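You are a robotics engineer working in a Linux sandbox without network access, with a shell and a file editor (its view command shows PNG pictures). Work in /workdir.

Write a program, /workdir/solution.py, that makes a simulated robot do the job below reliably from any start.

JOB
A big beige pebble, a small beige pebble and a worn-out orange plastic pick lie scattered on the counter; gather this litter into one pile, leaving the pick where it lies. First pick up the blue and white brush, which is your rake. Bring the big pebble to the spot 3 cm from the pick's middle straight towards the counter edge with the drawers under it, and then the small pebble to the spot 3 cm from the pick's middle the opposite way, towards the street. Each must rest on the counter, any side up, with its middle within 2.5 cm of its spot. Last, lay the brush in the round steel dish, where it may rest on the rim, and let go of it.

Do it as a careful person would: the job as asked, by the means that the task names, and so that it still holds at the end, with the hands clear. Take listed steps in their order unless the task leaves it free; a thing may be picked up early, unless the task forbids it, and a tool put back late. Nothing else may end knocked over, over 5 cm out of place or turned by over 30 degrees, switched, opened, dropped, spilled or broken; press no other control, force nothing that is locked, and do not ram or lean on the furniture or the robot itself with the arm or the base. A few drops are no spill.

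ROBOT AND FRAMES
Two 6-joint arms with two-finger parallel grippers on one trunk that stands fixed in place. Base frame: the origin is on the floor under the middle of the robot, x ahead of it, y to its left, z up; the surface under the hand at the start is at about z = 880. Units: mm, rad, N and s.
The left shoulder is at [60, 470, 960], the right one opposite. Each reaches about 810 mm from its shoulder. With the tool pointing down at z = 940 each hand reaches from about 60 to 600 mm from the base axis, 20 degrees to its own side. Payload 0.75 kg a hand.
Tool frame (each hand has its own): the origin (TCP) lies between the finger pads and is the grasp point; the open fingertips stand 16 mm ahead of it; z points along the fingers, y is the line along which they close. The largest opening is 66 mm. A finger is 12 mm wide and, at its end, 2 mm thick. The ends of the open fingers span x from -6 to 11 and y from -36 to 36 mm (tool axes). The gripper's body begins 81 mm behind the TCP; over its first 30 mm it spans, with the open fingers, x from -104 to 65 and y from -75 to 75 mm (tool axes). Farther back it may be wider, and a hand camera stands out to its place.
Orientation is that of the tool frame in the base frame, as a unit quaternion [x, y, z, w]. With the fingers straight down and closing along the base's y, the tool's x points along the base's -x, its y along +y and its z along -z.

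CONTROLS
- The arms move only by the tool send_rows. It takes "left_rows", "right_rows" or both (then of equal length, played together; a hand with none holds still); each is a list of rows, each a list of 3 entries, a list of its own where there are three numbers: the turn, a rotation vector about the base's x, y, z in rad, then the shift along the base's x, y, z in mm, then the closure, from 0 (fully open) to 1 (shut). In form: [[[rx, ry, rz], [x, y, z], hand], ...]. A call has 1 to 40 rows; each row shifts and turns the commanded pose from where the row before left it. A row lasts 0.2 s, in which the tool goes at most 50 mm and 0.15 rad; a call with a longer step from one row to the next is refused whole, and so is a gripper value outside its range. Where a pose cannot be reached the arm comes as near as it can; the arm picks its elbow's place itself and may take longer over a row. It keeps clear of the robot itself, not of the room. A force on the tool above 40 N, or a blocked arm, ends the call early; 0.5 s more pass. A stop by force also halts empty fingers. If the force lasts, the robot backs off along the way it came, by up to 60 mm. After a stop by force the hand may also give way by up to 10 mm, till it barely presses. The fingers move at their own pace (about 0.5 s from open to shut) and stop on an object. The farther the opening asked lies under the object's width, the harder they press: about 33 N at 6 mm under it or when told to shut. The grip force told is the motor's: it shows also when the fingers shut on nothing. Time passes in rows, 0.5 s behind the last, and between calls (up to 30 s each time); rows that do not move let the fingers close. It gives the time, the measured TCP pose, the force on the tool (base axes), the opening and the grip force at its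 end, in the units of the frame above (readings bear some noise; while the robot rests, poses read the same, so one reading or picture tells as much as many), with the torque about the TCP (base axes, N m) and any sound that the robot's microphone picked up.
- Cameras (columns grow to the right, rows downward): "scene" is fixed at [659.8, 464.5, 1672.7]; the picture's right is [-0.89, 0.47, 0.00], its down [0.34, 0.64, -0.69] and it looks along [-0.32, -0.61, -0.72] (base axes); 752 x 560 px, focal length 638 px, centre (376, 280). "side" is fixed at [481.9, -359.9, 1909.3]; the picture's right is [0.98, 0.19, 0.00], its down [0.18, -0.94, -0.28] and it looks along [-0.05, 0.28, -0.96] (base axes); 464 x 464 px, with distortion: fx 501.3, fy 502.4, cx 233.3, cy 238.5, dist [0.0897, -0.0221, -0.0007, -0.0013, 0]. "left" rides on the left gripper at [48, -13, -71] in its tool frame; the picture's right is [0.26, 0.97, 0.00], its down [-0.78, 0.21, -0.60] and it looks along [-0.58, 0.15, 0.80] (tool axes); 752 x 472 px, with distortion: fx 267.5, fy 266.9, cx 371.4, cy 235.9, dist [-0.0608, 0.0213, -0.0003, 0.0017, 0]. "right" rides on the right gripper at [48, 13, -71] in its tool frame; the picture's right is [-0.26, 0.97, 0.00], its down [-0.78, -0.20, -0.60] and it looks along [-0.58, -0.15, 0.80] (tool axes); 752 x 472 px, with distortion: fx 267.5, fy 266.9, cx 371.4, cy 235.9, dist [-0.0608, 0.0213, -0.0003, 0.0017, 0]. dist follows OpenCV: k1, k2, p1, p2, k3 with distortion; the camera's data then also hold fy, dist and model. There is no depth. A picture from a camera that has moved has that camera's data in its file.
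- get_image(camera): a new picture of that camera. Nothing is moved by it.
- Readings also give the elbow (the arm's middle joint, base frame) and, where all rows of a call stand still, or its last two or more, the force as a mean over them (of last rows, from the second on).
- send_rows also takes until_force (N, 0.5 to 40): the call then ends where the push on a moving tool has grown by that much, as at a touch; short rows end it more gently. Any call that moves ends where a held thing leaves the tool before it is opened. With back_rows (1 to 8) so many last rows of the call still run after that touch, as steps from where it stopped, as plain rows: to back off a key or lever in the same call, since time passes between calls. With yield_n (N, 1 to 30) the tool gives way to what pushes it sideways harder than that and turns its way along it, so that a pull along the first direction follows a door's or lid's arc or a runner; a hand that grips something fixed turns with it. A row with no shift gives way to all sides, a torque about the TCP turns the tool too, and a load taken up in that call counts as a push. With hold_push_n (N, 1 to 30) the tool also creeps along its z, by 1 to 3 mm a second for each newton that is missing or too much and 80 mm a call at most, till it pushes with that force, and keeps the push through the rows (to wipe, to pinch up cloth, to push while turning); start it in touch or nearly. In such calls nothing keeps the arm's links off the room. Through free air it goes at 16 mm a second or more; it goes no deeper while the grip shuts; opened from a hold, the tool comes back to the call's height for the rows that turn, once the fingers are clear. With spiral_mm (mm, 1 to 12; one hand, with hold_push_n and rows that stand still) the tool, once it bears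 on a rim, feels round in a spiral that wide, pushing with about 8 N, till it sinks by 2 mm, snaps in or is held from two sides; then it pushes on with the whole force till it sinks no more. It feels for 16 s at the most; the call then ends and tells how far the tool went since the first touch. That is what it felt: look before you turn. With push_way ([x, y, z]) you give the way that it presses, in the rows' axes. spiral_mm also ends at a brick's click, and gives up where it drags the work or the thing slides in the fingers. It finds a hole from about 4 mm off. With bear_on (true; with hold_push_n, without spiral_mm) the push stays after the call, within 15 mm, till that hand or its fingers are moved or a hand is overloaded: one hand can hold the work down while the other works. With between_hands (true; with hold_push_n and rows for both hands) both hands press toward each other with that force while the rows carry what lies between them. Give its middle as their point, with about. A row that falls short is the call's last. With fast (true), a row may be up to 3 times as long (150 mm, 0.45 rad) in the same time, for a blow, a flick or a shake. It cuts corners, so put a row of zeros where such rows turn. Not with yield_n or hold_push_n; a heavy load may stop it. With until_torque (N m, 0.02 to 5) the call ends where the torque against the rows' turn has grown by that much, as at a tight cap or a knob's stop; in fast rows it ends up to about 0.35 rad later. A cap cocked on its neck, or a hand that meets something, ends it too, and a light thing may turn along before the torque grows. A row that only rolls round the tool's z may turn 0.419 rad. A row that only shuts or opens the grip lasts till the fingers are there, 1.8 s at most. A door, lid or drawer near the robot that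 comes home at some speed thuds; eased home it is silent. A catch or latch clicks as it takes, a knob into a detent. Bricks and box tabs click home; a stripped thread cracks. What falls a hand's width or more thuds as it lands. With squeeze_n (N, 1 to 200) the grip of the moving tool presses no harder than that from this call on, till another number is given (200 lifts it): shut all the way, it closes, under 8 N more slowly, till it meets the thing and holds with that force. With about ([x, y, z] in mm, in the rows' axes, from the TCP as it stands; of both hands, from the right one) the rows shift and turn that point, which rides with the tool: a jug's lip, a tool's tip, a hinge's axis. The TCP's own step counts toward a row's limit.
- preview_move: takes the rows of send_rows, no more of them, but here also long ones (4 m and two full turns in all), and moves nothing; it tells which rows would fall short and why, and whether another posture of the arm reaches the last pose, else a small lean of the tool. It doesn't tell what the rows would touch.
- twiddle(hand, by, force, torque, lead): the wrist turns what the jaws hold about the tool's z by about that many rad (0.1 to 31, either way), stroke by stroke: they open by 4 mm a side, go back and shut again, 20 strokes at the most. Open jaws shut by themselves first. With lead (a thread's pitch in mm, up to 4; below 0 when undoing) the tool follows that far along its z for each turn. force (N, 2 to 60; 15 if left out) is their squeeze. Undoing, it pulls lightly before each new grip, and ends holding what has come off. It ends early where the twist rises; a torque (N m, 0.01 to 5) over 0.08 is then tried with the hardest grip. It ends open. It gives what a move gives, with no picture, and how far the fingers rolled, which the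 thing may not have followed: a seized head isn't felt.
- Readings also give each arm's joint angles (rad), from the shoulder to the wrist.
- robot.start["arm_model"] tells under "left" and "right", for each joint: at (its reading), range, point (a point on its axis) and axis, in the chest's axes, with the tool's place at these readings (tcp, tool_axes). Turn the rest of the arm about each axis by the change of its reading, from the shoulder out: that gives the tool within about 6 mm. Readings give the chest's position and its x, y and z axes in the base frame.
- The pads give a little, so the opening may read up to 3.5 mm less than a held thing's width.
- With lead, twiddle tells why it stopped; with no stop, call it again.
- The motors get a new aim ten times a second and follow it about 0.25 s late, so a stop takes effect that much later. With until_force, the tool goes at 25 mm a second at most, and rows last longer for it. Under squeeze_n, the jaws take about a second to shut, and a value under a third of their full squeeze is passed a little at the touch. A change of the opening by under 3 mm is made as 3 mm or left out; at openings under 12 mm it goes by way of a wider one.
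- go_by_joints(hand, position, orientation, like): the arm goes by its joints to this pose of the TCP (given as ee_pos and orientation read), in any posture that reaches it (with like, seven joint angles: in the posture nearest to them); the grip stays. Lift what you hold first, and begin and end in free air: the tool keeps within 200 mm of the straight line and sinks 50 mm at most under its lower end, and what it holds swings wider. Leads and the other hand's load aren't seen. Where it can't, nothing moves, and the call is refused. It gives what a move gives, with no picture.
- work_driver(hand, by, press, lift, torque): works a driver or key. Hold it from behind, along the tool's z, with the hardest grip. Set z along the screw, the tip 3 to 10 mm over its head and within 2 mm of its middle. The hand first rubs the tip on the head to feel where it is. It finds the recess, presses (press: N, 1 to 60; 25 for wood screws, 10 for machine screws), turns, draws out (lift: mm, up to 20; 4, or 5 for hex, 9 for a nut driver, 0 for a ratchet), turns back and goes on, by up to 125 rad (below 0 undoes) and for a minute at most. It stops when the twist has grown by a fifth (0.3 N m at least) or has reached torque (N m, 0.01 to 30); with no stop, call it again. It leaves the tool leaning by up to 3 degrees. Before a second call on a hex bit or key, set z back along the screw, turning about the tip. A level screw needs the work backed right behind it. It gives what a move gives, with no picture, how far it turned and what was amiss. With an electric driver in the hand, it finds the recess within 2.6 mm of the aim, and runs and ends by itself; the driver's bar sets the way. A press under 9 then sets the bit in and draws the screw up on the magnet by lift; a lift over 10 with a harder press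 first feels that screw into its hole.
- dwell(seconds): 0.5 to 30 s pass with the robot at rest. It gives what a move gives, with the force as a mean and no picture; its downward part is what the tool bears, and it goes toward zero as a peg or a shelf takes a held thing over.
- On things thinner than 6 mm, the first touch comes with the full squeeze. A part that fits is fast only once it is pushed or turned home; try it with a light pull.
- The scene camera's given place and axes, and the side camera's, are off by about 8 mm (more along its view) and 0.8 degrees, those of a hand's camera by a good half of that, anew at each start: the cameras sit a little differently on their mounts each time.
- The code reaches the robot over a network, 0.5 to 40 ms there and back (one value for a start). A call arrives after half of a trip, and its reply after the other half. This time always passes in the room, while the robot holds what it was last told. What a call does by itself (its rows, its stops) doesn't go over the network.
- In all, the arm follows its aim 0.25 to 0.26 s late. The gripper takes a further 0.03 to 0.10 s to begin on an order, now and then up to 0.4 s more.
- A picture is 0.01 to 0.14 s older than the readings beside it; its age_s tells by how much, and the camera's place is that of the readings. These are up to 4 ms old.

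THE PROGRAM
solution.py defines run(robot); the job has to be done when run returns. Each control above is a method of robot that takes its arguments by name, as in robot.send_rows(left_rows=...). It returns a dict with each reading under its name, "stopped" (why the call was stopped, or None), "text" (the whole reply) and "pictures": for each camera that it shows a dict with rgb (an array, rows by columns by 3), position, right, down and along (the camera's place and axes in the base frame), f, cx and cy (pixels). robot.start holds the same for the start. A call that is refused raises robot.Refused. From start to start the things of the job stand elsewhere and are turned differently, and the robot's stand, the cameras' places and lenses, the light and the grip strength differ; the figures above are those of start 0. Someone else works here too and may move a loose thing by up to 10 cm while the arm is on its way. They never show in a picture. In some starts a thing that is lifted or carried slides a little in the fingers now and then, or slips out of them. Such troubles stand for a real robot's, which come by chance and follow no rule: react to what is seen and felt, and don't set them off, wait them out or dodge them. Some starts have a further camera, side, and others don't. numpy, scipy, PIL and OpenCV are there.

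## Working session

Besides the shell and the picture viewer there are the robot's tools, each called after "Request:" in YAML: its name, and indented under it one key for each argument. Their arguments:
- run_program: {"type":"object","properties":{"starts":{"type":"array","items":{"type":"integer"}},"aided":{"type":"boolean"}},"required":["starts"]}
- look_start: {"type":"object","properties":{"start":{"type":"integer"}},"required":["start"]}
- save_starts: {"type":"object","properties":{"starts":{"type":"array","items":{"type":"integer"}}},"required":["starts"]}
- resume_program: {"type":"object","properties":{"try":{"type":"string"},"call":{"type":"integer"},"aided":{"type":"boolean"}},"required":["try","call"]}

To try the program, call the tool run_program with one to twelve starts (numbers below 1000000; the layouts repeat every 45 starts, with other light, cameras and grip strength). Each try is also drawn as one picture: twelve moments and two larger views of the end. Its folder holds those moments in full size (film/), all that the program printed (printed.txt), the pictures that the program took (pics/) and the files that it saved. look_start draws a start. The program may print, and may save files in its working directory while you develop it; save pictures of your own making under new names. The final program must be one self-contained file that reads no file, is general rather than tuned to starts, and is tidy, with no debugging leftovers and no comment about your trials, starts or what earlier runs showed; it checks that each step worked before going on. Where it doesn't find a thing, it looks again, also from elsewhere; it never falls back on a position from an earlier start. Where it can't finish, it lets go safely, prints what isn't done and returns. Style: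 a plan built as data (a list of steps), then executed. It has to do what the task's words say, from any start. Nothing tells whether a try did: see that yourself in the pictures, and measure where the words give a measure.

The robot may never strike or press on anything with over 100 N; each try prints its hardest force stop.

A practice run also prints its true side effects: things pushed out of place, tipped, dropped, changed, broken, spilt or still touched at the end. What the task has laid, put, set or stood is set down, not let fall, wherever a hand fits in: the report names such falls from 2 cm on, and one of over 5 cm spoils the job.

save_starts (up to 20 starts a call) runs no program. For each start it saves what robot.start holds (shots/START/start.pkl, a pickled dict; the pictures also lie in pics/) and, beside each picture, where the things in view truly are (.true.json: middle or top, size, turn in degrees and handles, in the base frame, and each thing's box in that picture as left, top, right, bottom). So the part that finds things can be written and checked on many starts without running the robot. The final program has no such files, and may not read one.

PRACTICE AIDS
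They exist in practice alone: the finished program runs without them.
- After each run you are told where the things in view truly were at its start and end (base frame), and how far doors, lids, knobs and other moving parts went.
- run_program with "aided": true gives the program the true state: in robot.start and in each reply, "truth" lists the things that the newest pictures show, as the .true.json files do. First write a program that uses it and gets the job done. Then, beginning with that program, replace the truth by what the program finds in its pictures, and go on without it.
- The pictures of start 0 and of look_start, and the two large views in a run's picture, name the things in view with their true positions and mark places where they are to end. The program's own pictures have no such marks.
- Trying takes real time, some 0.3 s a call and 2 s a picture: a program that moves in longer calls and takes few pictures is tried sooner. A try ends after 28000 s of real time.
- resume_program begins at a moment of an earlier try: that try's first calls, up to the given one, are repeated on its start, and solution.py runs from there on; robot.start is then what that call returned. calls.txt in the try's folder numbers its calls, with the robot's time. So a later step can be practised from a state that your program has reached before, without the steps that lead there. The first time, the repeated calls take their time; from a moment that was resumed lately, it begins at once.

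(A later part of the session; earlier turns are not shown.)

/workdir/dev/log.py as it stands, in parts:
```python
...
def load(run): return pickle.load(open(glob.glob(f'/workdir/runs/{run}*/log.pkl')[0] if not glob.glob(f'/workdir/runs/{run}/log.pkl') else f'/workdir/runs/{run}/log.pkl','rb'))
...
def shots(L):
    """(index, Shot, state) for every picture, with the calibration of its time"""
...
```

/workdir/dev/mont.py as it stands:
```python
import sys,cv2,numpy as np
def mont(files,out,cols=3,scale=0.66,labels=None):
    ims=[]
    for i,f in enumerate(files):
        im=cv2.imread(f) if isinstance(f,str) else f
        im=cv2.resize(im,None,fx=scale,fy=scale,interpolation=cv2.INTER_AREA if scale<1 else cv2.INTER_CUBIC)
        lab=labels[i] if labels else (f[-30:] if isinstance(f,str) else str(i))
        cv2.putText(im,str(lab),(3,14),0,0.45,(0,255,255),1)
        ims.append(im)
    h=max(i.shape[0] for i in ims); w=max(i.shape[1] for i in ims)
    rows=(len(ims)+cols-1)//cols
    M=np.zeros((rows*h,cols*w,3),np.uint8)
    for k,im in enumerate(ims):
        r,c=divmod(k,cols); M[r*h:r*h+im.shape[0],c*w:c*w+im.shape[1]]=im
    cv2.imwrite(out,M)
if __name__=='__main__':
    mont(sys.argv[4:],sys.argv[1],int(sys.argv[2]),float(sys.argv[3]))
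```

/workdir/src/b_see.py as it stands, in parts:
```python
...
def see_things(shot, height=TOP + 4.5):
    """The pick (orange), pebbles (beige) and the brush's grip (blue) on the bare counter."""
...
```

```bash
cd /workdir && cat src/c_move.py src/d_plan.py
```

```text
# -------------------------------------------------------------------------------- moving

class Hand:
    """Moves the right hand through calibrated poses and keeps its latest readings."""

    def __init__(self, robot):
        self.robot, self.arm = robot, Arm(robot.start)
        self.closure = 0.0
        self.going = np.ones(6)
        self.note(robot.start)

    def note(self, reply):
        axes = Rotation.from_quat(reply["right_orientation"]).as_matrix()
        self.q = self.arm.stated_joints((np.array(reply["right_ee_pos"]), axes))
        self.width, self.stopped = reply["right_width"], reply["stopped"]

    @property
    def pose(self):
        return self.arm.pose(self.q)

    def follow(self, path, **options):
        """Go along joint angles, a row to each. A joint's slack is taken up before it turns back."""
        ways, going, farthest = [], self.going, self.q
        for q in path:
            going = np.where((q - farthest) * going < -0.0008, -going, going)
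            farthest = np.where((q - farthest) * going > 0, q, farthest)
            ways.append(going)
        path = np.vstack([self.q, self.q, path])
        place, axes = self.arm.stated_pose(path + self.arm.lead(path, np.array([self.going, *ways, going])))
        turns = Rotation.from_matrix(axes[1:] @ axes[:-1].mT).as_rotvec()
        rows = []
        for rotation, shift in zip(turns, np.diff(place, axis=0)):
            parts = int(max(norm(rotation) / 0.14, norm(shift) / 48)) + 1
            rows += [[list(rotation / parts), list(shift / parts), self.closure]] * parts
        self.going = going
        for first in range(0, len(rows), 40):
            self.note(self.robot.send_rows(right_rows=rows[first:first + 40], **options))
            if self.stopped:
                break

    def straight(self, pose, step=25.0, **options):
        """Go straight to a pose, so many mm to the row."""
        place, axes = self.pose
        rotation = Rotation.from_matrix(pose[1] @ axes.T).as_rotvec()
        count = int(max(norm(pose[0] - place), 300 * norm(rotation)) / step) + 1
        part = np.arange(1, count + 1)[:, None] / count
        self.follow(self.arm.joints((place + part * (pose[0] - place), spin(part * rotation) @ axes)), **options)

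    def shift(self, by, step=25.0, **options):
        self.straight((self.pose[0] + by, self.pose[1]), step, **options)

    def grip(self, closure):
        self.closure = closure
        self.note(self.robot.send_rows(right_rows=[[[0.0] * 3, [0.0] * 3, closure]] * 2))

    def look(self):
        picture = self.robot.get_image(camera="right")["pictures"]["right"]
        q = self.arm.joints_of_picture(picture)
        shot = Shot(picture, self.arm.camera(self.arm.pose(q)))
        shot.joints = q
        return shot


# ------------------------------------------------------------------------------ planning

class Grip:
    """How the brush sits in the fingers: it may slide along them and tip between the pads."""

    def __init__(self, camera, rays, lean, height):
        """Begin with the brush still on the counter, the pads that high over its underside."""
        self.camera, self.height = camera, height
        self.span = np.diff(self.crossings(rays, np.array(lean)))[0]
        self.update(rays)

    def crossings(self, rays, lean):
        """How far ahead of the pads the rays meet the top of a brush at this lean to the tool."""
        axes = aimed(0.0, 0.0, lean)
        camera, rays = apply(axes, self.camera - PAD)[..., None, :], rays @ axes.mT
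        return camera[..., 0] + rays[..., 0] * (BLUE_ENDS[:, 2] - self.height - camera[..., 2]) / rays[..., 2]

    def update(self, rays):
        leans = np.arctan2(rays[1, 2], -rays[1, 0]) - np.linspace(1.0, 0.1, 200)
        self.lean = np.interp(self.span, np.diff(self.crossings(rays, leans))[:, 0], leans)
        self.at = BLUE_ENDS[:, 0].mean() - self.crossings(rays, self.lean).mean()
        self.pose = posed(aimed(0.0, 0.0, self.lean).T, [self.at, 0.0, self.height], PAD)

    def tool_for(self, brush_pose):
        return compose(brush_pose, inverse(self.pose))


class Planner:
    """Knows where things are and chooses views, ways, grasps and strokes that keep clear of them."""

    # The hand as balls (x, y, z, radius) in the tool frame, the fingertips first.
    HAND = np.array([[2, 14, 6, 11], [2, -14, 6, 11], [0, 24, -30, 18], [0, -24, -30, 18],
                     [0, 38, -62, 24], [0, -38, -62, 24], [0, 55, -98, 26], [0, -55, -98, 26],
                     [0, 0, -110, 45], [-82, 0, -102, 30], [50, 13, -82, 27], [0, 0, -190, 48]], float)
    BRUSH = np.array([[along, 0, 6, 6] for along in np.linspace(6, BRUSH_LENGTH - 6, 16)])
    WORK_DEPTH = 335.0       # behind this, the counter is crowded with tall things

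    def __init__(self, arm):
        self.arm = arm
        self.edge = (220.0, 0.0)
        self.headroom = 110.0    # kept over the counter until the arm is calibrated
        self.places = {}
        self.grip = None

    def depth(self, points):
        """How far points are behind the counter's edge."""
        return points[..., 0] - self.edge[0] - self.edge[1] * points[..., 1]

    def inwards(self):
        return unit(np.array([1.0, -self.edge[1]]))

    def spot(self, name):
        return self.places["pick"] + SPOT[name] * self.inwards()

    # -- keeping clear

    def obstacles(self, but):
        """Rows of (least depth, least y, most depth, most y, rounding, height)."""
        far, back = 2000.0, self.WORK_DEPTH
        lane = self.places["dish"][1] if "dish" in self.places else -far
        rows = [(back, lane + 82, far, far, 0, 230), (back - 35, lane + 160, far, far, 0, 14),
                (back - 25, -far, far, lane - 82, 0, 98), (back - 45, -far, far, max(lane - 260, -480), 0, 240),
                (back + 190, -far, far, far, 0, far), (-far, -far, far, -650, 0, far)]
        for name in RADIUS:
            if name in self.places and name not in but:
                rows.append((self.depth(self.places[name]), self.places[name][1]) * 2 + (RADIUS[name], HEIGHT[name]))
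        return np.array(rows)

    def gaps(self, points, radii, but=()):
        """How far balls are from the nearest obstacle; a gap above one counts double."""
        boxes = self.obstacles(but)
        flat = np.stack([self.depth(points), points[..., 1]], -1)[..., None, :]
        beside = norm(flat - np.clip(flat, boxes[:, :2], boxes[:, 2:4])) - boxes[:, 4] - radii[..., None]
        above = 2 * ((points[..., 2] - radii)[..., None] - TOP - boxes[:, 5])
        return np.maximum(beside, above).min(-1)

    def clearance(self, poses, but=(), working=False):
        """The least gap around the hand and what it holds. At work, brush and fingertips may touch down."""
        balls, low = self.HAND, np.arange(len(self.HAND)) < 2
        if self.grip:
            balls = np.r_[balls, np.c_[carried(self.grip.pose, self.BRUSH[:, :3]), self.BRUSH[:, 3]]]
            low = np.r_[low, np.ones(len(self.BRUSH), bool)]
        points, radii = carried(poses, balls[:, :3]), balls[:, 3]
        over = 2 * (points[..., 2] - radii - TOP - self.headroom) + np.where(low & working, 100, 0)
        return np.minimum(self.gaps(points, radii, but), over).min(-1)

    def strain(self, poses):
        """The cost of coming near the end of the arm's reach; endless beyond it."""
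        slack = self.arm.slack(self.arm.joints(poses))
        return np.where(slack < 0, np.inf, 0.6 * shortfall(slack, 0.15))

    def effort(self, q, poses):
        return np.abs(self.arm.joints(poses) - q) @ [0.5, 0.3, 0.3, 0.15, 0.15, 0.15]

    def overhang(self, poses):
        """Whether the brush would hang beyond the counter's edge."""
        return self.depth(carried(compose(poses, self.grip.pose), np.array([[80.0, 0, 0]]))[..., 0, :]) < 10

    def way_between(self, q, goal):
        """Joint angles, row by row, that lead to the goal in the lowest arch that is clear."""
        part = np.linspace(0, 1, 41)[:, None]
        arch = np.sin(np.pi * part) ** 0.7 * [0, -1.0, 0, 0, 1.0, 0]
        paths = q + part * (goal - q) + np.arange(0, 0.8, 0.05)[:, None, None] * arch
        paths = np.clip(paths, self.arm.limits[:, 0] + 0.02, self.arm.limits[:, 1] - 0.02)
        gaps = self.clearance(self.arm.pose(paths))
        wanted = np.minimum(np.minimum(gaps[0, 0] + 150 * part, gaps[0, -1] + 150 * (1 - part)) - 4, 44)
        path = paths[np.argmin(np.maximum(wanted[:, 0] - gaps, 0).max(1).round())]
        place, axes = self.arm.pose(path)
        turned = Rotation.from_matrix(axes[1:] @ axes[:-1].mT).magnitude()
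        rows = np.r_[0, np.cumsum(np.maximum(norm(np.diff(place, axis=0)) / 28, turned / 0.11) + 1e-6)]
        marks = np.linspace(0, rows[-1], int(rows[-1]) + 2)[1:]
        return np.stack([np.interp(marks, rows, joint) for joint in path.T], -1)

    # -- views

    def in_sight(self, poses, points):
        """Whether points on the counter show clear of the fingers and of the brush's tail."""
        camera = self.arm.camera(poses)
        rays = points - camera[0][..., None, :]
        x, y, z = np.moveaxis(rays @ camera[1], -1, 0)
        free = (np.abs(x) < 1.15 * z) & (y > -0.78 * z) & (y < 0.2 * np.abs(x) - 0.28 * z)
        tail = (x > -0.45 * z) & (x < 0.22 * z) & (self.grip is not None)
        return free & ~tail & (rays[..., 2] < -0.5 * norm(rays))

    def view_of(self, q, target, also=(), unlike=(), ranges=(170, 220, 290, 370)):
        """A pose from which the camera sees a place well, others too if it can, unlike earlier views."""
        heading, roll, lean, distance, side = grid(np.arange(-3.0, 3.2, 0.25), (-0.25, 0, 0.25),
                                                   (-0.1, 0.1, 0.3, 0.5, 0.7), ranges, (0, 1))
        across = np.array([-0.62, 0.42] if self.grip else [-0.2, 0.1])[side]
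        axes = aimed(heading, roll, lean)
        rays = unit(np.c_[across, np.full((len(side), 2), [-0.42, 1.0])]) @ self.arm.mount[1].T
        poses = posed(axes, self.arm.mount[0] + distance[:, None] * rays, at_height(target, TOP))
        steep = -apply(axes, rays)[:, 2]
        cost = (self.strain(poses) + self.effort(q, poses) + distance / 250 + 2.5 * (1 - steep)
                + 20 * shortfall(steep - 0.45, 0.15) + 50 * shortfall(self.clearance(poses), 40))
        if len(also):
            cost -= 0.5 * self.in_sight(poses, at_height(also, TOP)).sum(-1)
        for earlier in unlike:
            cost += 2.5 * np.exp(-(norm(self.arm.joints(poses) - earlier) / 1.2) ** 2)
        if self.grip:
            cost += 0.6 * self.overhang(poses) + (poses[0][:, 2] - TOP) / 200
        return self.best(poses, cost, "no view of the counter is within reach")

    @staticmethod
    def best(poses, cost, otherwise, most=25):
        if not cost.min() < most:
            raise Trouble(otherwise)
        return one_of(poses, cost.argmin())

    # -- taking and laying the brush

    def grasp(self, middle, heading):
        """The tool pose that takes the brush by its grip, leaning towards the head for reach."""
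        lean, askew, roll, at = grid(np.arange(0, 0.71, 0.05), (0, -0.12, 0.12), (0, -0.12, 0.12),
                                     GRIP_AT + np.array([0, -10, 12, 24]))
        pads = middle + (at - BLUE_ENDS[:, 0].mean() + 1)[:, None] * way(heading)
        height = 5.0 * np.cos(lean) + 7.0 * np.sin(lean) + 15 * np.abs(roll)
        poses = posed(aimed(heading + askew, roll, lean), PAD, at_height(pads, TOP + height))
        cost = 3 * (0.7 - lean) + 4 * np.abs(askew) + 8 * np.abs(roll) + np.abs(at - GRIP_AT) / 15
        for height in (0, 60):
            cost += self.strain(raised(poses, height))
            cost += 12 * shortfall(self.clearance(raised(poses, height), working=True), 20)
        return self.best(poses, cost, "the brush lies where it cannot be taken")

    def resting_place(self, q):
        """The tool pose that lays the brush on a free part of the counter, to take it anew."""
        depth, y, heading = grid((90, 130, 170), np.arange(-400, 100, 40), np.arange(-3.0, 3.2, 0.3))
        brush = posed(sloped(heading, 0.0, 0.01), [80.0, 0, 0], at_height(np.c_[self.edge[0] + depth, y], TOP + 2))
        poses = self.grip.tool_for(brush)
        again = posed(aimed(heading, 0.0, 0.6), PAD, brush[0] + apply(brush[1], [GRIP_AT, 0, 5]))
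        cost = (self.effort(q, poses) + 20 * shortfall(self.clearance(poses, working=True), 45)
                + sum(self.strain(raised(pose, height)) for pose in (poses, again) for height in (0, 60)))
        return self.best(poses, cost, "there is no room to lay the brush down")

    def dish_place(self):
        """The tool pose that lays the brush's head in the dish and its handle on the rim."""
        heading, slope, reach = grid(np.arange(-1.6, 2.0, 0.08), (0.29, 0.24, 0.19, 0.14), (56, 50, 44))
        on_rim = BRUSH_LENGTH - (DISH_RADIUS + reach) / np.cos(slope)
        rim = at_height(self.places["dish"] - DISH_RADIUS * way(heading), TOP + DISH_HEIGHT + 1.5)
        poses = self.grip.tool_for(posed(sloped(heading, 0.0, slope), on_rim[:, None] * [1, 0, 0], rim))
        cost = 8 * (0.29 - slope) + (56 - reach) / 12
        for height in (0, 55):
            cost += self.strain(raised(poses, height))
            cost += 8 * shortfall(self.clearance(raised(poses, height), ["dish"], working=True), 30)
        return self.best(poses, cost, "the dish is out of reach", 15)

    # -- raking

    def rake_poses(self, places, axes):
        """Tool poses that hold the brush with these axes, its head just over the counter at places."""
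        corners = np.array([[BRUSH_LENGTH - 4 - RAKE_AT, side, 0.0] for side in (-4, 4)])
        height = TOP + 1.2 - (corners @ axes.mT)[..., 2].min(-1)
        return self.grip.tool_for(posed(axes, [RAKE_AT, 0, 0], at_height(places, height)))

    def stroke(self, name, start, end):
        """The best stroke for a pebble between two places: (cost, brush axes, the head's first and last place)."""
        length, direction = norm(end - start), unit(end - start)
        side, skew, roll, slope = grid((-1, 1), (0, -0.25, 0.25), (0, -0.2, 0.2, -0.4, 0.4), (0.08, 0.14, 0.21))
        axes = sloped(bearing(direction) + side * np.pi / 2 + skew, roll, slope)
        normal = way(bearing(direction) + skew)
        first, last = start - (RADIUS[name] + 16) * normal, end - (RADIUS[name] + 5) * normal
        part = np.linspace(0, 1, 3 + int(length / 15))
        poses = self.rake_poses(first + part[:, None, None] * (last - first), axes)
        cost = (2.5 * np.abs(roll) + 2.5 * np.abs(skew) + 5 * (slope - 0.08) + 0.4 * self.overhang(poses).mean(0)
                + np.maximum(self.strain(poses), self.strain(raised(poses, 25))).max(0)
                + 15 * shortfall(self.clearance(poses, [name], working=True).min(0), 12))
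        track = at_height(start + part[1:, None] * (end - start), TOP + RADIUS[name])
        room = np.minimum(self.gaps(track, np.full(len(track), RADIUS[name]), [name]), self.depth(track) - 10)
        risk = 8 * shortfall(room - 0.1 * length * part[1:], 8).max()
        best = cost.argmin()
        return 1 + length / 150 + risk + cost[best], axes[best], first[best], last[best]

    def next_stroke(self, name):
        """The first stroke of the cheapest chain of strokes that brings a pebble to its spot."""
        start, goal = self.places[name], self.spot(name) + np.sign(SPOT[name]) * 5 * self.inwards()
        goal = goal + self.inwards() * np.clip(22 - self.depth(goal), 0, 6)
        distance, angle = grid((25, 50, 90, 140, 190, 250, 310, 380), np.arange(24) * np.pi / 12)
        around = np.r_[goal + distance[:, None] * way(bearing(start - goal) + angle), start + 40 * way(angle[:24:2])]
        nodes = np.r_[[start, goal], around[(self.depth(around) > 22) & (self.depth(around) < self.WORK_DEPTH - 40)]]
        lengths = norm(nodes[:, None] - nodes)
        costs = np.where((lengths < 112) & (lengths > 1), 1 + lengths / 150, np.inf)
        strokes = {}
        while True:
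            total, onward = dijkstra(costs.T, indices=1, return_predecessors=True)
            if not total[0] < 80:
                raise Trouble(f"no stroke brings the {name} pebble nearer to its spot")
            chain = [(0, onward[0])]
            while chain[-1][1] != 1:
                chain.append((chain[-1][1], onward[chain[-1][1]]))
            if all(step in strokes for step in chain):
                return strokes[chain[0]][1:] + (nodes[onward[0]],)
            for a, b in chain:
                if (a, b) not in strokes:
                    strokes[a, b] = self.stroke(name, nodes[a], nodes[b])
                    costs[a, b] = strokes[a, b][0]
```

```bash
cd /workdir && cat src/e_job.py; cat dev/rec.py dev/tail.py dev/log.py
```

```text
# ------------------------------------------------------------------------------- the job

class Job:
    """The steps of the job. Each looks for itself whether it has worked."""

    ROUND = [(130, -380), (130, -190), (130, 0), (130, 150)]     # (depth, y) of places that cover the counter
    BACK_ROW = [(360, -220), (360, -220), (360, -80), (360, -360)]
    AJAR, SHUT = 0.3, 1.0

    def __init__(self, robot):
        self.robot, self.hand = robot, Hand(robot)
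        self.arm = self.hand.arm
        self.planner = Planner(self.arm)
        self.places = self.planner.places
        self.brush_heading = 0.0

    # -- moving and looking

    def check(self):
        if self.planner.grip and self.hand.width < 5:
            self.planner.grip = None
            raise Setback("the brush has slipped out of the fingers")
        if self.hand.stopped:
            raise Setback(f"the arm was stopped ({self.hand.stopped})")

    def travel(self, pose):
        self.hand.follow(self.planner.way_between(self.hand.q, self.arm.joints(pose)))
        self.check()

    def go(self, pose, step):
        self.hand.straight(pose, step)
        self.check()

    def look(self):
        """Take a picture, and note in it how the brush now sits in the fingers."""
        shot = self.hand.look()
        grip = self.planner.grip
        rays = see_blue_ends(shot, self.arm.mount, grip.lean) if grip else None
        if rays is not None:
            grip.update(rays)
        return shot

    def view(self, target, **wishes):
        self.travel(self.planner.view_of(self.hand.q, target, **wishes))
        return self.look()

    def on_counter(self, depth, y):
        return np.array([self.planner.edge[0] + depth, y])

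    def usable(self, sightings, kind):
        return [s for s in sightings if s.kind == kind and s.whole
                and -10 < self.planner.depth(s.xy) < Planner.WORK_DEPTH + 30 and -650 < s.xy[1] < 400]

    def note(self, name, group):
        self.places[name] = middle_of(group)
        if name == "brush":
            self.brush_heading = bearing(np.mean([way(s.heading) for s in group], axis=0))

    def find(self, *names):
        """Look until these things have been seen. One that has moved must be seen twice in its new place."""
        kinds = {"big": "pebble", "small": "pebble", "pick": "pick"}
        if "brush" in names:
            kinds["brush"] = "brush"
        wanted, seen, strays, views, lead = list(names), set(), [], [], None
        for attempt in range(14):
            missing = [name for name in wanted if name not in seen]
            if not missing and (lead is None or attempt > 4):
                return
            if lead is None:
                lead = self.places[missing[0]] if attempt % 4 < 2 else self.on_counter(*self.ROUND[len(views) // 3 % 4])
            shot = self.view(lead, also=[self.places[name] for name in missing], unlike=views)
            views.append(shot.joints)
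            sightings, lead = see_things(shot), None
            for kind in dict.fromkeys(kinds.values()):
                owners = [name for name in kinds if kinds[name] == kind]
                for sighting in self.usable(sightings, kind):
                    name = min(owners, key=lambda name: norm(self.places[name] - sighting.xy))
                    if norm(self.places[name] - sighting.xy) < 22:
                        self.note(name, [sighting])
                        seen.add(name)
                        continue
                    strays.append(sighting)
                    wanted += owners
                    if sum(norm(s.xy - sighting.xy) < 8 for s in strays) < 2:
                        lead = sighting.xy
                lost = [name for name in owners if name not in seen]
                groups = [g for g in gather([s for s in strays if s.kind == kind], 8) if len(g) > 1][:len(lost)]
                if len(groups) == len(lost):
                    for name, group in zip(lost, sorted(groups, key=size_of, reverse=True)):
                        self.note(name, group)
                        seen.add(name)
        raise Trouble("not to be found: " + ", ".join(sorted(set(wanted) - seen)))

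    def find_dish(self):
        """Look until two views agree on the dish, or one agrees with where it was."""
        found, views = [self.places["dish"]] if "dish" in self.places else [], []
        for attempt in range(8):
            target = found[-1] if found and attempt % 4 < 3 else self.on_counter(*self.BACK_ROW[attempt % 4])
            shot = self.view(target, unlike=views, ranges=(260, 320, 380, 440))
            views.append(shot.joints)
            middle, strength = see_dish(shot)
            if strength > 0.45:
                if any(norm(middle - earlier) < 7 for earlier in found):
                    self.places["dish"] = middle
                    return
                found.append(middle)
        raise Trouble("the dish is not to be found")

    # -- the steps

    def park_left_hand(self):
        shift = np.array([200.0, 520.0, 1100.0]) - self.robot.start["left_ee_pos"]
        count = int(norm(shift) / 40) + 1
        reply = self.robot.send_rows(left_rows=[[[0.0] * 3, list(shift / count), 0.0]] * count)
        if reply["left_ee_pos"][1] < 350:
            raise Trouble("the left hand is stuck over the counter")

    def survey(self):
        """Look over the counter, calibrate the arm by what is seen, and note where things lie."""
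        shots, sightings = [], []

        def add_view(target, **wishes):
            shots.append(self.view(target, also=[self.on_counter(0, target[1])],
                                   unlike=[shot.joints for shot in shots], **wishes))
            sightings.extend(see_things(shots[-1]) + see_lines(shots[-1]))

        def groups():
            self.planner.edge, misfit = calibrate(self.arm, shots, sightings)
            pebbles, pick, brush = ([g for g in gather(self.usable(sightings, kind), 8) if len(g) > 1]
                                    for kind in ("pebble", "pick", "brush"))
            if misfit > 1.0 or len(pebbles) < 2 or not pick or not brush:
                raise Setback("not all things were seen on the counter")
            return dict(zip(("big", "small"), sorted(pebbles[:2], key=size_of, reverse=True)),
                        pick=pick[0], brush=brush[0])

        for depth, y in self.ROUND + self.ROUND[::-1]:
            add_view(self.on_counter(depth, y), ranges=(290, 350))
        self.planner.headroom = 30.0
        for group in list(groups().values())[::-1] + list(groups().values()):
            add_view(middle_of(group))
        for name, group in groups().items():
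            self.note(name, group)
        self.planner.headroom = 0.0
        self.find_dish()

    def take_brush(self):
        """Have the brush well in hand; if it has slid too far, lay it down and take it anew."""
        if self.planner.grip:
            if 20 < self.planner.grip.at < 80 and 0.3 < self.planner.grip.lean < 0.9:
                return
            self.lay_down(self.planner.resting_place(self.hand.q))
        self.hand.grip(self.AJAR)
        self.find("brush")
        pose = self.planner.grasp(self.places["brush"], self.brush_heading)
        self.travel(raised(pose, 60))
        seen = [s for s in see_things(self.look()) if s.kind == "brush"]
        if not any(norm(s.xy - self.places["brush"]) < 6 and abs(wrap(s.heading - self.brush_heading)) < 0.12
                   for s in seen):
            raise Setback("the brush is no longer under the hand")
        for height, step in ((18, 15), (6, 6), (0.5, 3)):
            self.go(raised(pose, height), step)
        self.hand.grip(self.SHUT)
        place, axes = self.hand.pose
        lean = np.arctan2(-axes[2, 0], -axes[2, 2])
        rays = see_blue_ends(self.hand.look(), self.arm.mount, lean)
        if rays is None or not 7 < self.hand.width < 18:
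            self.hand.grip(self.AJAR)
            raise Setback("the fingers did not close on the brush")
        self.planner.grip = Grip(self.arm.mount[0], rays, lean, (place + axes @ PAD)[2] - TOP)
        self.go(raised(pose, 45), 10)
        self.take_brush()

    def lay_down(self, pose):
        """Lower the brush to where it rests, let go of it and lift the hand."""
        brush = compose(pose, self.planner.grip.pose)
        self.travel(raised(pose, 55))
        self.look()
        pose = self.planner.grip.tool_for(brush)
        for height, step in ((14, 12), (5, 5), (0, 3)):
            self.go(raised(pose, height), step)
        self.planner.grip = None
        self.places["brush"] = carried(brush, BLUE_ENDS).mean(0)[:2]
        self.hand.grip(0.72)
        self.hand.grip(0.5)
        self.hand.shift(55 * UP, 10)

    def rake(self, name):
        """Rake a pebble to its spot, stroke by stroke, with a look before each."""
        for count in range(30):
            self.take_brush()
            self.find(name, *[other for other in PILE if norm(self.places[other] - self.places[name]) < 190])
            if norm(self.places[name] - self.planner.spot(name)) < min(11 + 0.4 * count, 19):
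                return
            axes, first, last, end = self.planner.next_stroke(name)
            self.sweep(axes, first, last)
            self.places[name] = end
        raise Trouble(f"the {name} pebble does not stay at its spot")

    def sweep(self, axes, first, last):
        """Bring the brush's head down at one place, move it along the counter to another and lift it."""
        def pose(along, height):
            return raised(self.planner.rake_poses(first + along * unit(last - first), axes), height)

        length = norm(last - first)
        self.travel(pose(0, 24))
        self.look()
        self.go(pose(0, 5), 8)
        self.go(pose(4, 1.5), 4)
        self.go(pose(9, 0), 4)
        for along in np.linspace(9, length, 2 + int(length / 35))[1:]:
            self.go(pose(along, 0), 7)
        self.go(pose(length - 6, 4), 6)
        self.go(pose(length - 8, 26), 12)

    def check_pile(self):
        """Rake again what has been moved since."""
        for _ in range(3):
            self.find(*PILE)
            astray = [name for name in SPOT if norm(self.places[name] - self.planner.spot(name)) > 20]
            if not astray:
                return
            for name in astray:
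                self.rake(name)
        raise Trouble("the pebbles do not stay at their spots")

    def put_brush_in_dish(self):
        self.take_brush()
        self.find_dish()
        self.lay_down(self.planner.dish_place())
        self.hand.grip(0.0)
        self.view(self.places["dish"], ranges=(260, 320, 380, 440))

    def recover(self):
        """Get the hand clear after a setback."""
        if not self.planner.grip:
            self.hand.grip(self.AJAR)
        self.hand.shift(np.clip(TOP + 70 - self.hand.pose[0][2], 10, 60) * UP, 10)
        self.hand.stopped = None

    def give_up(self):
        """Lay the brush down, if it is held, and leave the hand open and clear."""
        try:
            self.recover()
            if self.planner.grip:
                self.lay_down(self.planner.resting_place(self.hand.q))
        except (Trouble, self.robot.Refused) as trouble:
            print(f"The brush could not be laid down: {trouble}.")


PLAN = [
    ("move the left hand aside", Job.park_left_hand, ()),
    ("find the things on the counter", Job.survey, ()),
    ("pick up the brush", Job.take_brush, ()),
    ("rake the big pebble to its spot", Job.rake, ("big",)),
    ("rake the small pebble to its spot", Job.rake, ("small",)),
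    ("check the pile", Job.check_pile, ()),
    ("lay the brush in the dish", Job.put_brush_in_dish, ()),
]


def carry_out(job, action, arguments, tries=8):
    for _ in range(tries - 1):
        try:
            return action(job, *arguments)
        except Setback as setback:
            print(f"Trying again: {setback}.")
            job.recover()
    return action(job, *arguments)


def run(robot):
    job = Job(robot)
    for done, (_, action, arguments) in enumerate(PLAN):
        try:
            carry_out(job, action, arguments)
        except (Trouble, robot.Refused) as trouble:
            job.give_up()
            print(f"Stopped: {trouble}. Not done: " + "; ".join(step[0] for step in PLAN[done:]) + ".")
            return
    print("Both pebbles lie by the pick and the brush lies in the dish.")


class Rec:
    def __init__(s,robot): s._r=robot; s.start=robot.start; s.Refused=robot.Refused; s.LOG=[('start',{},robot.start)]
    def __getattr__(s,name):
        f=getattr(s._r,name)
        def g(**k):
            r=f(**k); c={a:b for a,b in r.items() if a not in('text','pictures')}
            c['pictures']={n:{a:b for a,b in p.items() if a!='rgb'} for n,p in r.get('pictures',{}).items()}
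            for n,p in r.get('pictures',{}).items(): c['pictures'][n]['png']=cv2.imencode('.png',p['rgb'])[1]
            if r.get('stopped'): c['text']=r['text']
            s.LOG.append((name,k,c)); return r
        return g
    def mark(s,tag,**k): s.LOG.append(('mark:'+tag,k,{}))
    def save(s):
        import pickle; pickle.dump(s.LOG,open('log.pkl','wb'))


_run=run
def _wrap(cls,name,show):
    f=getattr(cls,name)
    def g(self,*a,**k):
        r=f(self,*a,**k); REC.mark(name,**show(self,r,*a,**k)); return r
    setattr(cls,name,g)
def _state(j):
    g=j.planner.grip
    return dict(places={k:v.copy() for k,v in j.places.items()},errors=j.arm.errors.copy(),edge=j.planner.edge,grip=(g.lean,g.at,g.height,g.span) if g else None,heading=j.brush_heading,q=j.hand.q.copy())
_wrap(Job,'look',lambda j,r:_state(j))
_wrap(Job,'find',lambda j,r,*n:dict(_state(j),names=n))
_wrap(Job,'find_dish',lambda j,r:_state(j))
_wrap(Job,'survey',lambda j,r:_state(j))
_wrap(Job,'go',lambda j,r,pose,step:dict(_state(j),target=pose))
_wrap(Job,'sweep',lambda j,r,axes,first,last:dict(_state(j),axes=axes,first=first,last=last))
_wrap(Job,'lay_down',lambda j,r,pose:_state(j))
_wrap(Planner,'next_stroke',lambda p,r,name:dict(name=name,start=p.places[name].copy(),end=r[3],axes=r[0]))
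def run(robot):
    global REC
    REC=Rec(robot)
    try: _run(REC)
    finally: REC.save()
import sys,pickle,glob; sys.path.insert(0,'/workdir/dev')
exec(open('/workdir/dev/clean.py').read())
from mont import mont
np.set_printoptions(suppress=True,precision=1,linewidth=220)
def load(run): return pickle.load(open(glob.glob(f'/workdir/runs/{run}*/log.pkl')[0] if not glob.glob(f'/workdir/runs/{run}/log.pkl') else f'/workdir/runs/{run}/log.pkl','rb'))
def things(r,T):
    for t in r.get('truth',[]):
        n={'board brush':'brush','orange opening pick':'pick','steel parts dish':'dish'}.get(t['name'])
        if t['name']=='pebble': n='big' if max(t['size'])>19 else 'small'
        if n: T[n]=t
def shots(L):
    """(index, Shot, state) for every picture, with the calibration of its time"""
    arm=Arm(L[0][2]); out=[]
    for i,(n,k,r) in enumerate(L):
        if n=='get_image':
            st=next((kk for nn,kk,_ in L[i:] if 'errors' in kk),None)
            p=dict(r['pictures']['right']); p['rgb']=cv2.imdecode(p['png'],1)
            if st: arm.set_errors(st['errors'])
            q=arm.joints_of_picture(p); s=Shot(p,arm.camera(arm.pose(q))); s.joints=q; s.mount=arm.mount; out.append((i,s,st))
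    return out
def timeline(L,a=0,b=10**9,verbose=True):
    T={}; clock=0; last=''; arm=Arm(L[0][2]); w=0
    for i,(n,k,r) in enumerate(L):
        things(r,T); clock=r.get('clock',clock); w=r.get('right_width',w)
        tr=' '.join('%s %d,%d'%(m,*T[m]['centre'][:2]) for m in('big','small','pick') if m in T)
        br=T.get('brush'); br='br %d,%d,%d y%d t%d foot%d'%(*br['centre'],br['yaw'],br['tilt'],br['foot_top_z'][0]-880) if br else ''
        if not a<=i<=b: last=tr; continue
        o=None
        if 'errors' in k: arm.set_errors(k['errors'])
        g=k.get('grip'); gs='grip %.1f %.1f'%(np.degrees(g[0]),g[1]) if g else ''
        if n=='send_rows' and (r['stopped'] or verbose>1): o='rows %d close %.2f w %.1f F %s %s'%(len(k.get('right_rows',[])),k.get('right_rows',[[0,0,0]])[0][2],w,r['right_wrist_force'],r['stopped'])
        if n=='mark:look' and verbose: o='look z%.0f w%.1f %s %s'%(arm.pose(k['q'])[0][2],w,gs,br)
        if n=='mark:go' and verbose>1: o='go z%.1f err %s %s'%(k['target'][0][2],arm.pose(k['q'])[0]-k['target'][0],br)
        if n in('mark:find','mark:survey','mark:find_dish'): o=n[5:]+' '+' '.join('%s %d,%d'%(m,*p) for m,p in k['places'].items())+(' edge %.0f %.3f'%k['edge'] if 'survey' in n else '')
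        if n=='mark:next_stroke': o='STROKE %s %s->%s h%.0f r%.0f s%.0f'%(k['name'],k['start'],k['end'],np.degrees(bearing(k['axes'][:,0])),np.degrees(np.arcsin(k['axes'][2,1])),np.degrees(-np.arcsin(k['axes'][2,0])))
        if n=='mark:lay_down': o='laid '+br
        if o: print('%3d %3.0fs %s'%(i,clock,o),('   TRUE '+tr) if tr!=last else ''); last=tr
if __name__=='__main__':
    timeline(load(sys.argv[1]),*map(int,sys.argv[2:]))
```

```bash
cd /workdir && python3 dev/log.py 009_start9 | head -90; cat runs/009_start9/printed.txt; ls runs/009_start9; cat dev/mont.py dev/t13.py dev/t11.py dev/tab.py
```

```text
  4   6s look z1097 w66.1  br 390,-217,888 y109 t0 foot0    TRUE big 388,151 small 485,-39 pick 419,46
  7  11s look z1085 w66.1  br 390,-217,888 y109 t0 foot0 
 10  18s look z1093 w66.1  br 390,-217,888 y109 t0 foot0 
 13  25s look z1051 w66.1  br 390,-217,888 y109 t0 foot0 
 16  27s look z1041 w66.1  br 390,-217,888 y109 t0 foot0 
 19  32s look z1085 w66.1  br 390,-217,888 y109 t0 foot0 
 22  35s look z1067 w66.1  br 390,-217,888 y109 t0 foot0 
 26  46s look z1078 w66.1  br 390,-217,888 y109 t0 foot0 
 31  49s look z1076 w46.1  br 390,-217,888 y109 t0 foot0 
 34  55s look z1079 w46.1  br 390,-217,888 y109 t0 foot0 
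 37  61s look z1088 w46.1  br 390,-217,888 y109 t0 foot0 
 40  67s look z1058 w46.1  br 390,-217,888 y109 t0 foot0 
 43  70s look z1045 w46.1  br 390,-217,888 y109 t0 foot0 
 46  74s look z1082 w46.1  br 390,-217,888 y109 t0 foot0 
 49  77s look z1057 w46.1  br 390,-217,888 y109 t0 foot0 
 52  80s look z1057 w46.1  br 390,-217,888 y109 t0 foot0 
 55  85s look z970 w46.1  br 391,-217,888 y109 t3 foot0 
 58  88s look z964 w46.1  br 477,-177,888 y103 t11 foot-1 
 61  93s look z969 w46.1  br 477,-177,888 y103 t11 foot-1 
 64 100s look z1005 w46.1  br 477,-177,888 y103 t11 foot-1 
 67 103s look z948 w46.1  br 477,-177,888 y103 t11 foot-1 
 70 109s look z1078 w46.1  br 477,-177,888 y103 t11 foot-1 
 73 118s look z951 w46.1  br 477,-177,888 y103 t11 foot-1 
 77 130s look z965 w46.1  br 477,-177,888 y103 t11 foot-1 
 80 134s look z1040 w46.1  br 477,-177,888 y103 t11 foot-1 
 83 138s look z1135 w46.1  br 477,-177,888 y103 t11 foot-1 
 86 144s look z1136 w46.1  br 477,-177,888 y103 t11 foot-1 
 87 144s find_dish big 378,159 small 478,-30 pick 414,54 brush 398,-243 dish 644,-197 
 91 147s look z968 w46.1  br 477,-177,888 y103 t11 foot-1 
 94 152s look z967 w46.1  br 477,-177,888 y103 t11 foot-1 
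 97 156s look z967 w46.1  br 477,-177,888 y103 t11 foot-1 
101 168s look z968 w46.1  br 477,-177,888 y103 t11 foot-1 
104 173s look z970 w46.1  br 477,-177,888 y103 t11 foot-1 
107 179s look z962 w46.1  br 477,-177,888 y103 t11 foot-1 
110 182s look z971 w46.1  br 477,-177,888 y103 t11 foot-1 
114 193s look z980 w46.1  br 477,-177,888 y103 t11 foot-1 
117 198s look z1053 w46.1  br 477,-177,888 y103 t11 foot-1 
120 201s look z963 w46.1  br 477,-177,888 y103 t11 foot-1 
123 205s look z962 w46.1  br 477,-177,888 y103 t11 foot-1 
126 208s look z964 w46.1  br 477,-177,888 y103 t11 foot-1 
129 212s look z965 w46.1  br 477,-177,888 y103 t11 foot-1 
132 217s look z969 w46.1  br 477,-177,888 y103 t11 foot-1 
Trying again: not all things were seen on the counter.
Stopped: not to be found: brush. Not done: pick up the brush; rake the big pebble to its spot; rake the small pebble to its spot; check the pile; lay the brush in the dish.
calls.txt
film
film.png
log.pkl
pics
printed.txt
solution.py
import sys,cv2,numpy as np
def mont(files,out,cols=3,scale=0.66,labels=None):
    ims=[]
    for i,f in enumerate(files):
        im=cv2.imread(f) if isinstance(f,str) else f
        im=cv2.resize(im,None,fx=scale,fy=scale,interpolation=cv2.INTER_AREA if scale<1 else cv2.INTER_CUBIC)
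        lab=labels[i] if labels else (f[-30:] if isinstance(f,str) else str(i))
        cv2.putText(im,str(lab),(3,14),0,0.45,(0,255,255),1)
        ims.append(im)
    h=max(i.shape[0] for i in ims); w=max(i.shape[1] for i in ims)
    rows=(len(ims)+cols-1)//cols
    M=np.zeros((rows*h,cols*w,3),np.uint8)
    for k,im in enumerate(ims):
        r,c=divmod(k,cols); M[r*h:r*h+im.shape[0],c*w:c*w+im.shape[1]]=im
    cv2.imwrite(out,M)
if __name__=='__main__':
    mont(sys.argv[4:],sys.argv[1],int(sys.argv[2]),float(sys.argv[3]))
exec(open('dev/log.py').read().split("if __name__")[0])
ims=[];labs=[]
for run in sys.argv[1:]:
    L=load(run); G=None; o=run+' '; W={}; w=66; T={}; arm=Arm(L[0][2])
    for i,(n,k,r) in enumerate(L):
        w=r.get('right_width',w); things(r,T); W[i]=(w,T.get('brush'))
    for i,s,st in shots(L):
        w,b=W[i]
        if not 5<w<18: G=None; continue
        if st: arm.set_errors(st['errors'])
        pose=arm.pose(s.joints); tl=np.arctan2(-pose[1][2,0],-pose[1][2,2])
        rays=see_blue_ends(s,s.mount,G.lean if G else tl)
        if rays is not None:
            if G is None: G=Grip(s.mount[0],rays,tl,(pose[0]+pose[1]@PAD)[2]-TOP); o+='\n  NEW span %.1f: '%G.span
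            G.update(rays); B=compose(pose,G.pose); foot=carried(B,np.array([[186,4,0],[186,-4,0],[4,0,0.]]))[:,2].min()
            o+='%.1f/%.0f(%+.0f) '%(np.degrees(G.lean),G.at,foot-b['foot_top_z'][0])
        else: o+='None '
        im=s.rgb[...,::-1].copy()
        if rays is not None:
            for px in s.pixels((rays*[[85],[145]]-[0,s.mount[0][1],0])@s.mount[1]): cv2.circle(im,tuple(px.round().astype(int)),1,(0,0,255),-1)
        if rays is None or abs(foot-b['foot_top_z'][0])>3.5: ims.append(im[110:320,290:450]); labs.append('%s %d'%(run[4:],i))
    print(o)
if ims: mont(ims[:28],'view/a.png',7,1.4,labs)
import sys,pickle,time; sys.path.insert(0,'dev')
exec(''.join(open('src/%s.py'%n).read() for n in('a_base','b_see','c_move','d_plan')))
from tab import truth
np.set_printoptions(suppress=True,precision=0,linewidth=200)
def fake_grip(arm,lean,at=42,h=6):
    pose=posed(aimed(0.,0.,lean).T,[at,0,h],PAD); rays=unit((carried(pose,BLUE_ENDS)-arm.mount[0])*[1,0,1])
    return Grip(arm.mount[0],rays,lean,h)
for s in (map(int,sys.argv[1:]) if len(sys.argv)>1 else range(45)):
    T=truth(s); arm=Arm(pickle.load(open(f'shots/{s}/start.pkl','rb'))); P=Planner(arm); P.headroom=0
    P.edge=(T['repair counter']['centre'][0]-403,0.)
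    for k,n in dict(big='big',small='small',pick='orange opening pick',dish='steel parts dish').items(): P.places[k]=np.array(T[n]['centre'][:2],float)
    P.places['pick']+=[2.3,0]
    b=T['board brush']; h=np.radians(b['yaw']); mid=np.array(b['centre'][:2])-35.5*way(h)
    t=time.time(); o='%2d '%s
    try:
        g=P.grasp(mid,h); lean=np.arcsin(g[1][:2,2]@way(h)); o+='lean %.2f clr %.0f '%(lean,P.clearance(g,working=True))
        P.grip=fake_grip(arm,max(lean,0.5) if lean<0.4 else lean)
        for name in('big','small'):
            o+='| '
            for k in range(12):
                if norm(P.places[name]-P.spot(name))<10: break
                axes,first,last,end=P.next_stroke(name); c=P.stroke(name,P.places[name],end)[0]
                o+='%.0f@%.0f h%.0f r%.0f s%.0f c%.1f; '%(norm(end-P.places[name]),np.degrees(bearing(end-P.places[name])),np.degrees(bearing(axes[:,0])),np.degrees(np.arcsin(axes[2,1])),np.degrees(-np.arcsin(axes[2,0])),c)
                P.places[name]=end
        d=P.dish_place(); B=compose(d,P.grip.pose); o+='| dish h%.0f s%.0f tip %.0f clr %.0f'%(np.degrees(bearing(B[1][:,0])),np.degrees(-np.arcsin(B[1][2,0])),norm((B[0]+190*B[1][:,0])[:2]-P.places['dish']),P.clearance(d,['dish'],True))
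    except Trouble as e: o+=' TROUBLE '+str(e)
    print(o,'t%.1f'%(time.time()-t),flush=True)
import json,pickle,glob,os
import numpy as np
def truth(s):
    T={}
    for f in glob.glob(f'shots/{s}/pics/*.true.json'):
        for t in json.load(open(f))['things']:
            n=t['name']
            if n=='pebble': n='big' if max(t['size'][:2])>19 else 'small'
            T[n]=t
    return T
if __name__=='__main__':
  for s in range(60):
    T=truth(s); d=pickle.load(open(f'shots/{s}/start.pkl','rb'))
    def g(n):
        t=T.get(n)
        if not t: return '---'
        return '%4d %4d y%4d'%(t['centre'][0],t['centre'][1],t.get('yaw',0))
    print('%2d'%s,'br',g('board brush'),'| big',g('big'),'| sm',g('small'),'| pk',g('orange opening pick'),'| dish',g('steel parts dish'),'| ctr',g('repair counter'),T['repair counter']['foot_top_z'][1],'| bot',g('cleaning alcohol bottle')[:9],'| heat',g('screen heater'), 'side' in d['pictures'])
```

```bash
cd /workdir && cat > dev/t14.py <<'E'
exec(open('dev/log.py').read().split("if __name__")[0])
L=load(sys.argv[1]); a,b=int(sys.argv[2]),int(sys.argv[3])
ims=[];labs=[]
for i,s,st in shots(L):
    if not a<=i<=b: continue
    S=see_things(s)
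    print(i,' '.join('%s%s %d,%d'%(x.kind,'' if x.whole else '?',*x.xy)+(' h%.0f'%np.degrees(x.heading) if x.kind=='brush' else '') for x in S))
    ims.append(s.rgb[...,::-1]); labs.append(i)
mont(ims[:16],'view/a.png',4,0.5,labs)
E
python3 dev/t14.py 009_start9 0 27; python3 dev/t14.py 009_start9 88 135
```

```text
3 brush? 412,-270 h106
6 pick 431,11 pebble 404,103 pebble? 609,65 brush? 399,-261 h106
9 pick 435,37 pebble 493,-51 brush 397,-258 h105
12 pick 418,39 pebble 390,144
15 pick 410,44 pebble 379,146
18 pick? 432,29 pebble 406,131 brush 396,-265 h105
21 pick 430,-1 pebble 404,90 brush 400,-268 h106
25 
90 
93 pick 414,53 pebble? 378,160 pebble? 492,126 brush? 481,-204 h104
96 
100 
103 pebble? 409,44 pebble? 478,-30 brush 479,-203 h104
106 brush? 481,-203 h104
109 
113 pebble 479,-30
116 pick 414,54 brush? 481,-204 h104
119 pebble? 477,-30 pebble? 632,-358
122 pick? 413,55 pebble 379,159
125 pick 414,54 pebble 380,159 pebble? 479,-30
128 pebble? 478,-31
131 pick 414,53 pebble? 378,161 pebble? 478,-29
```

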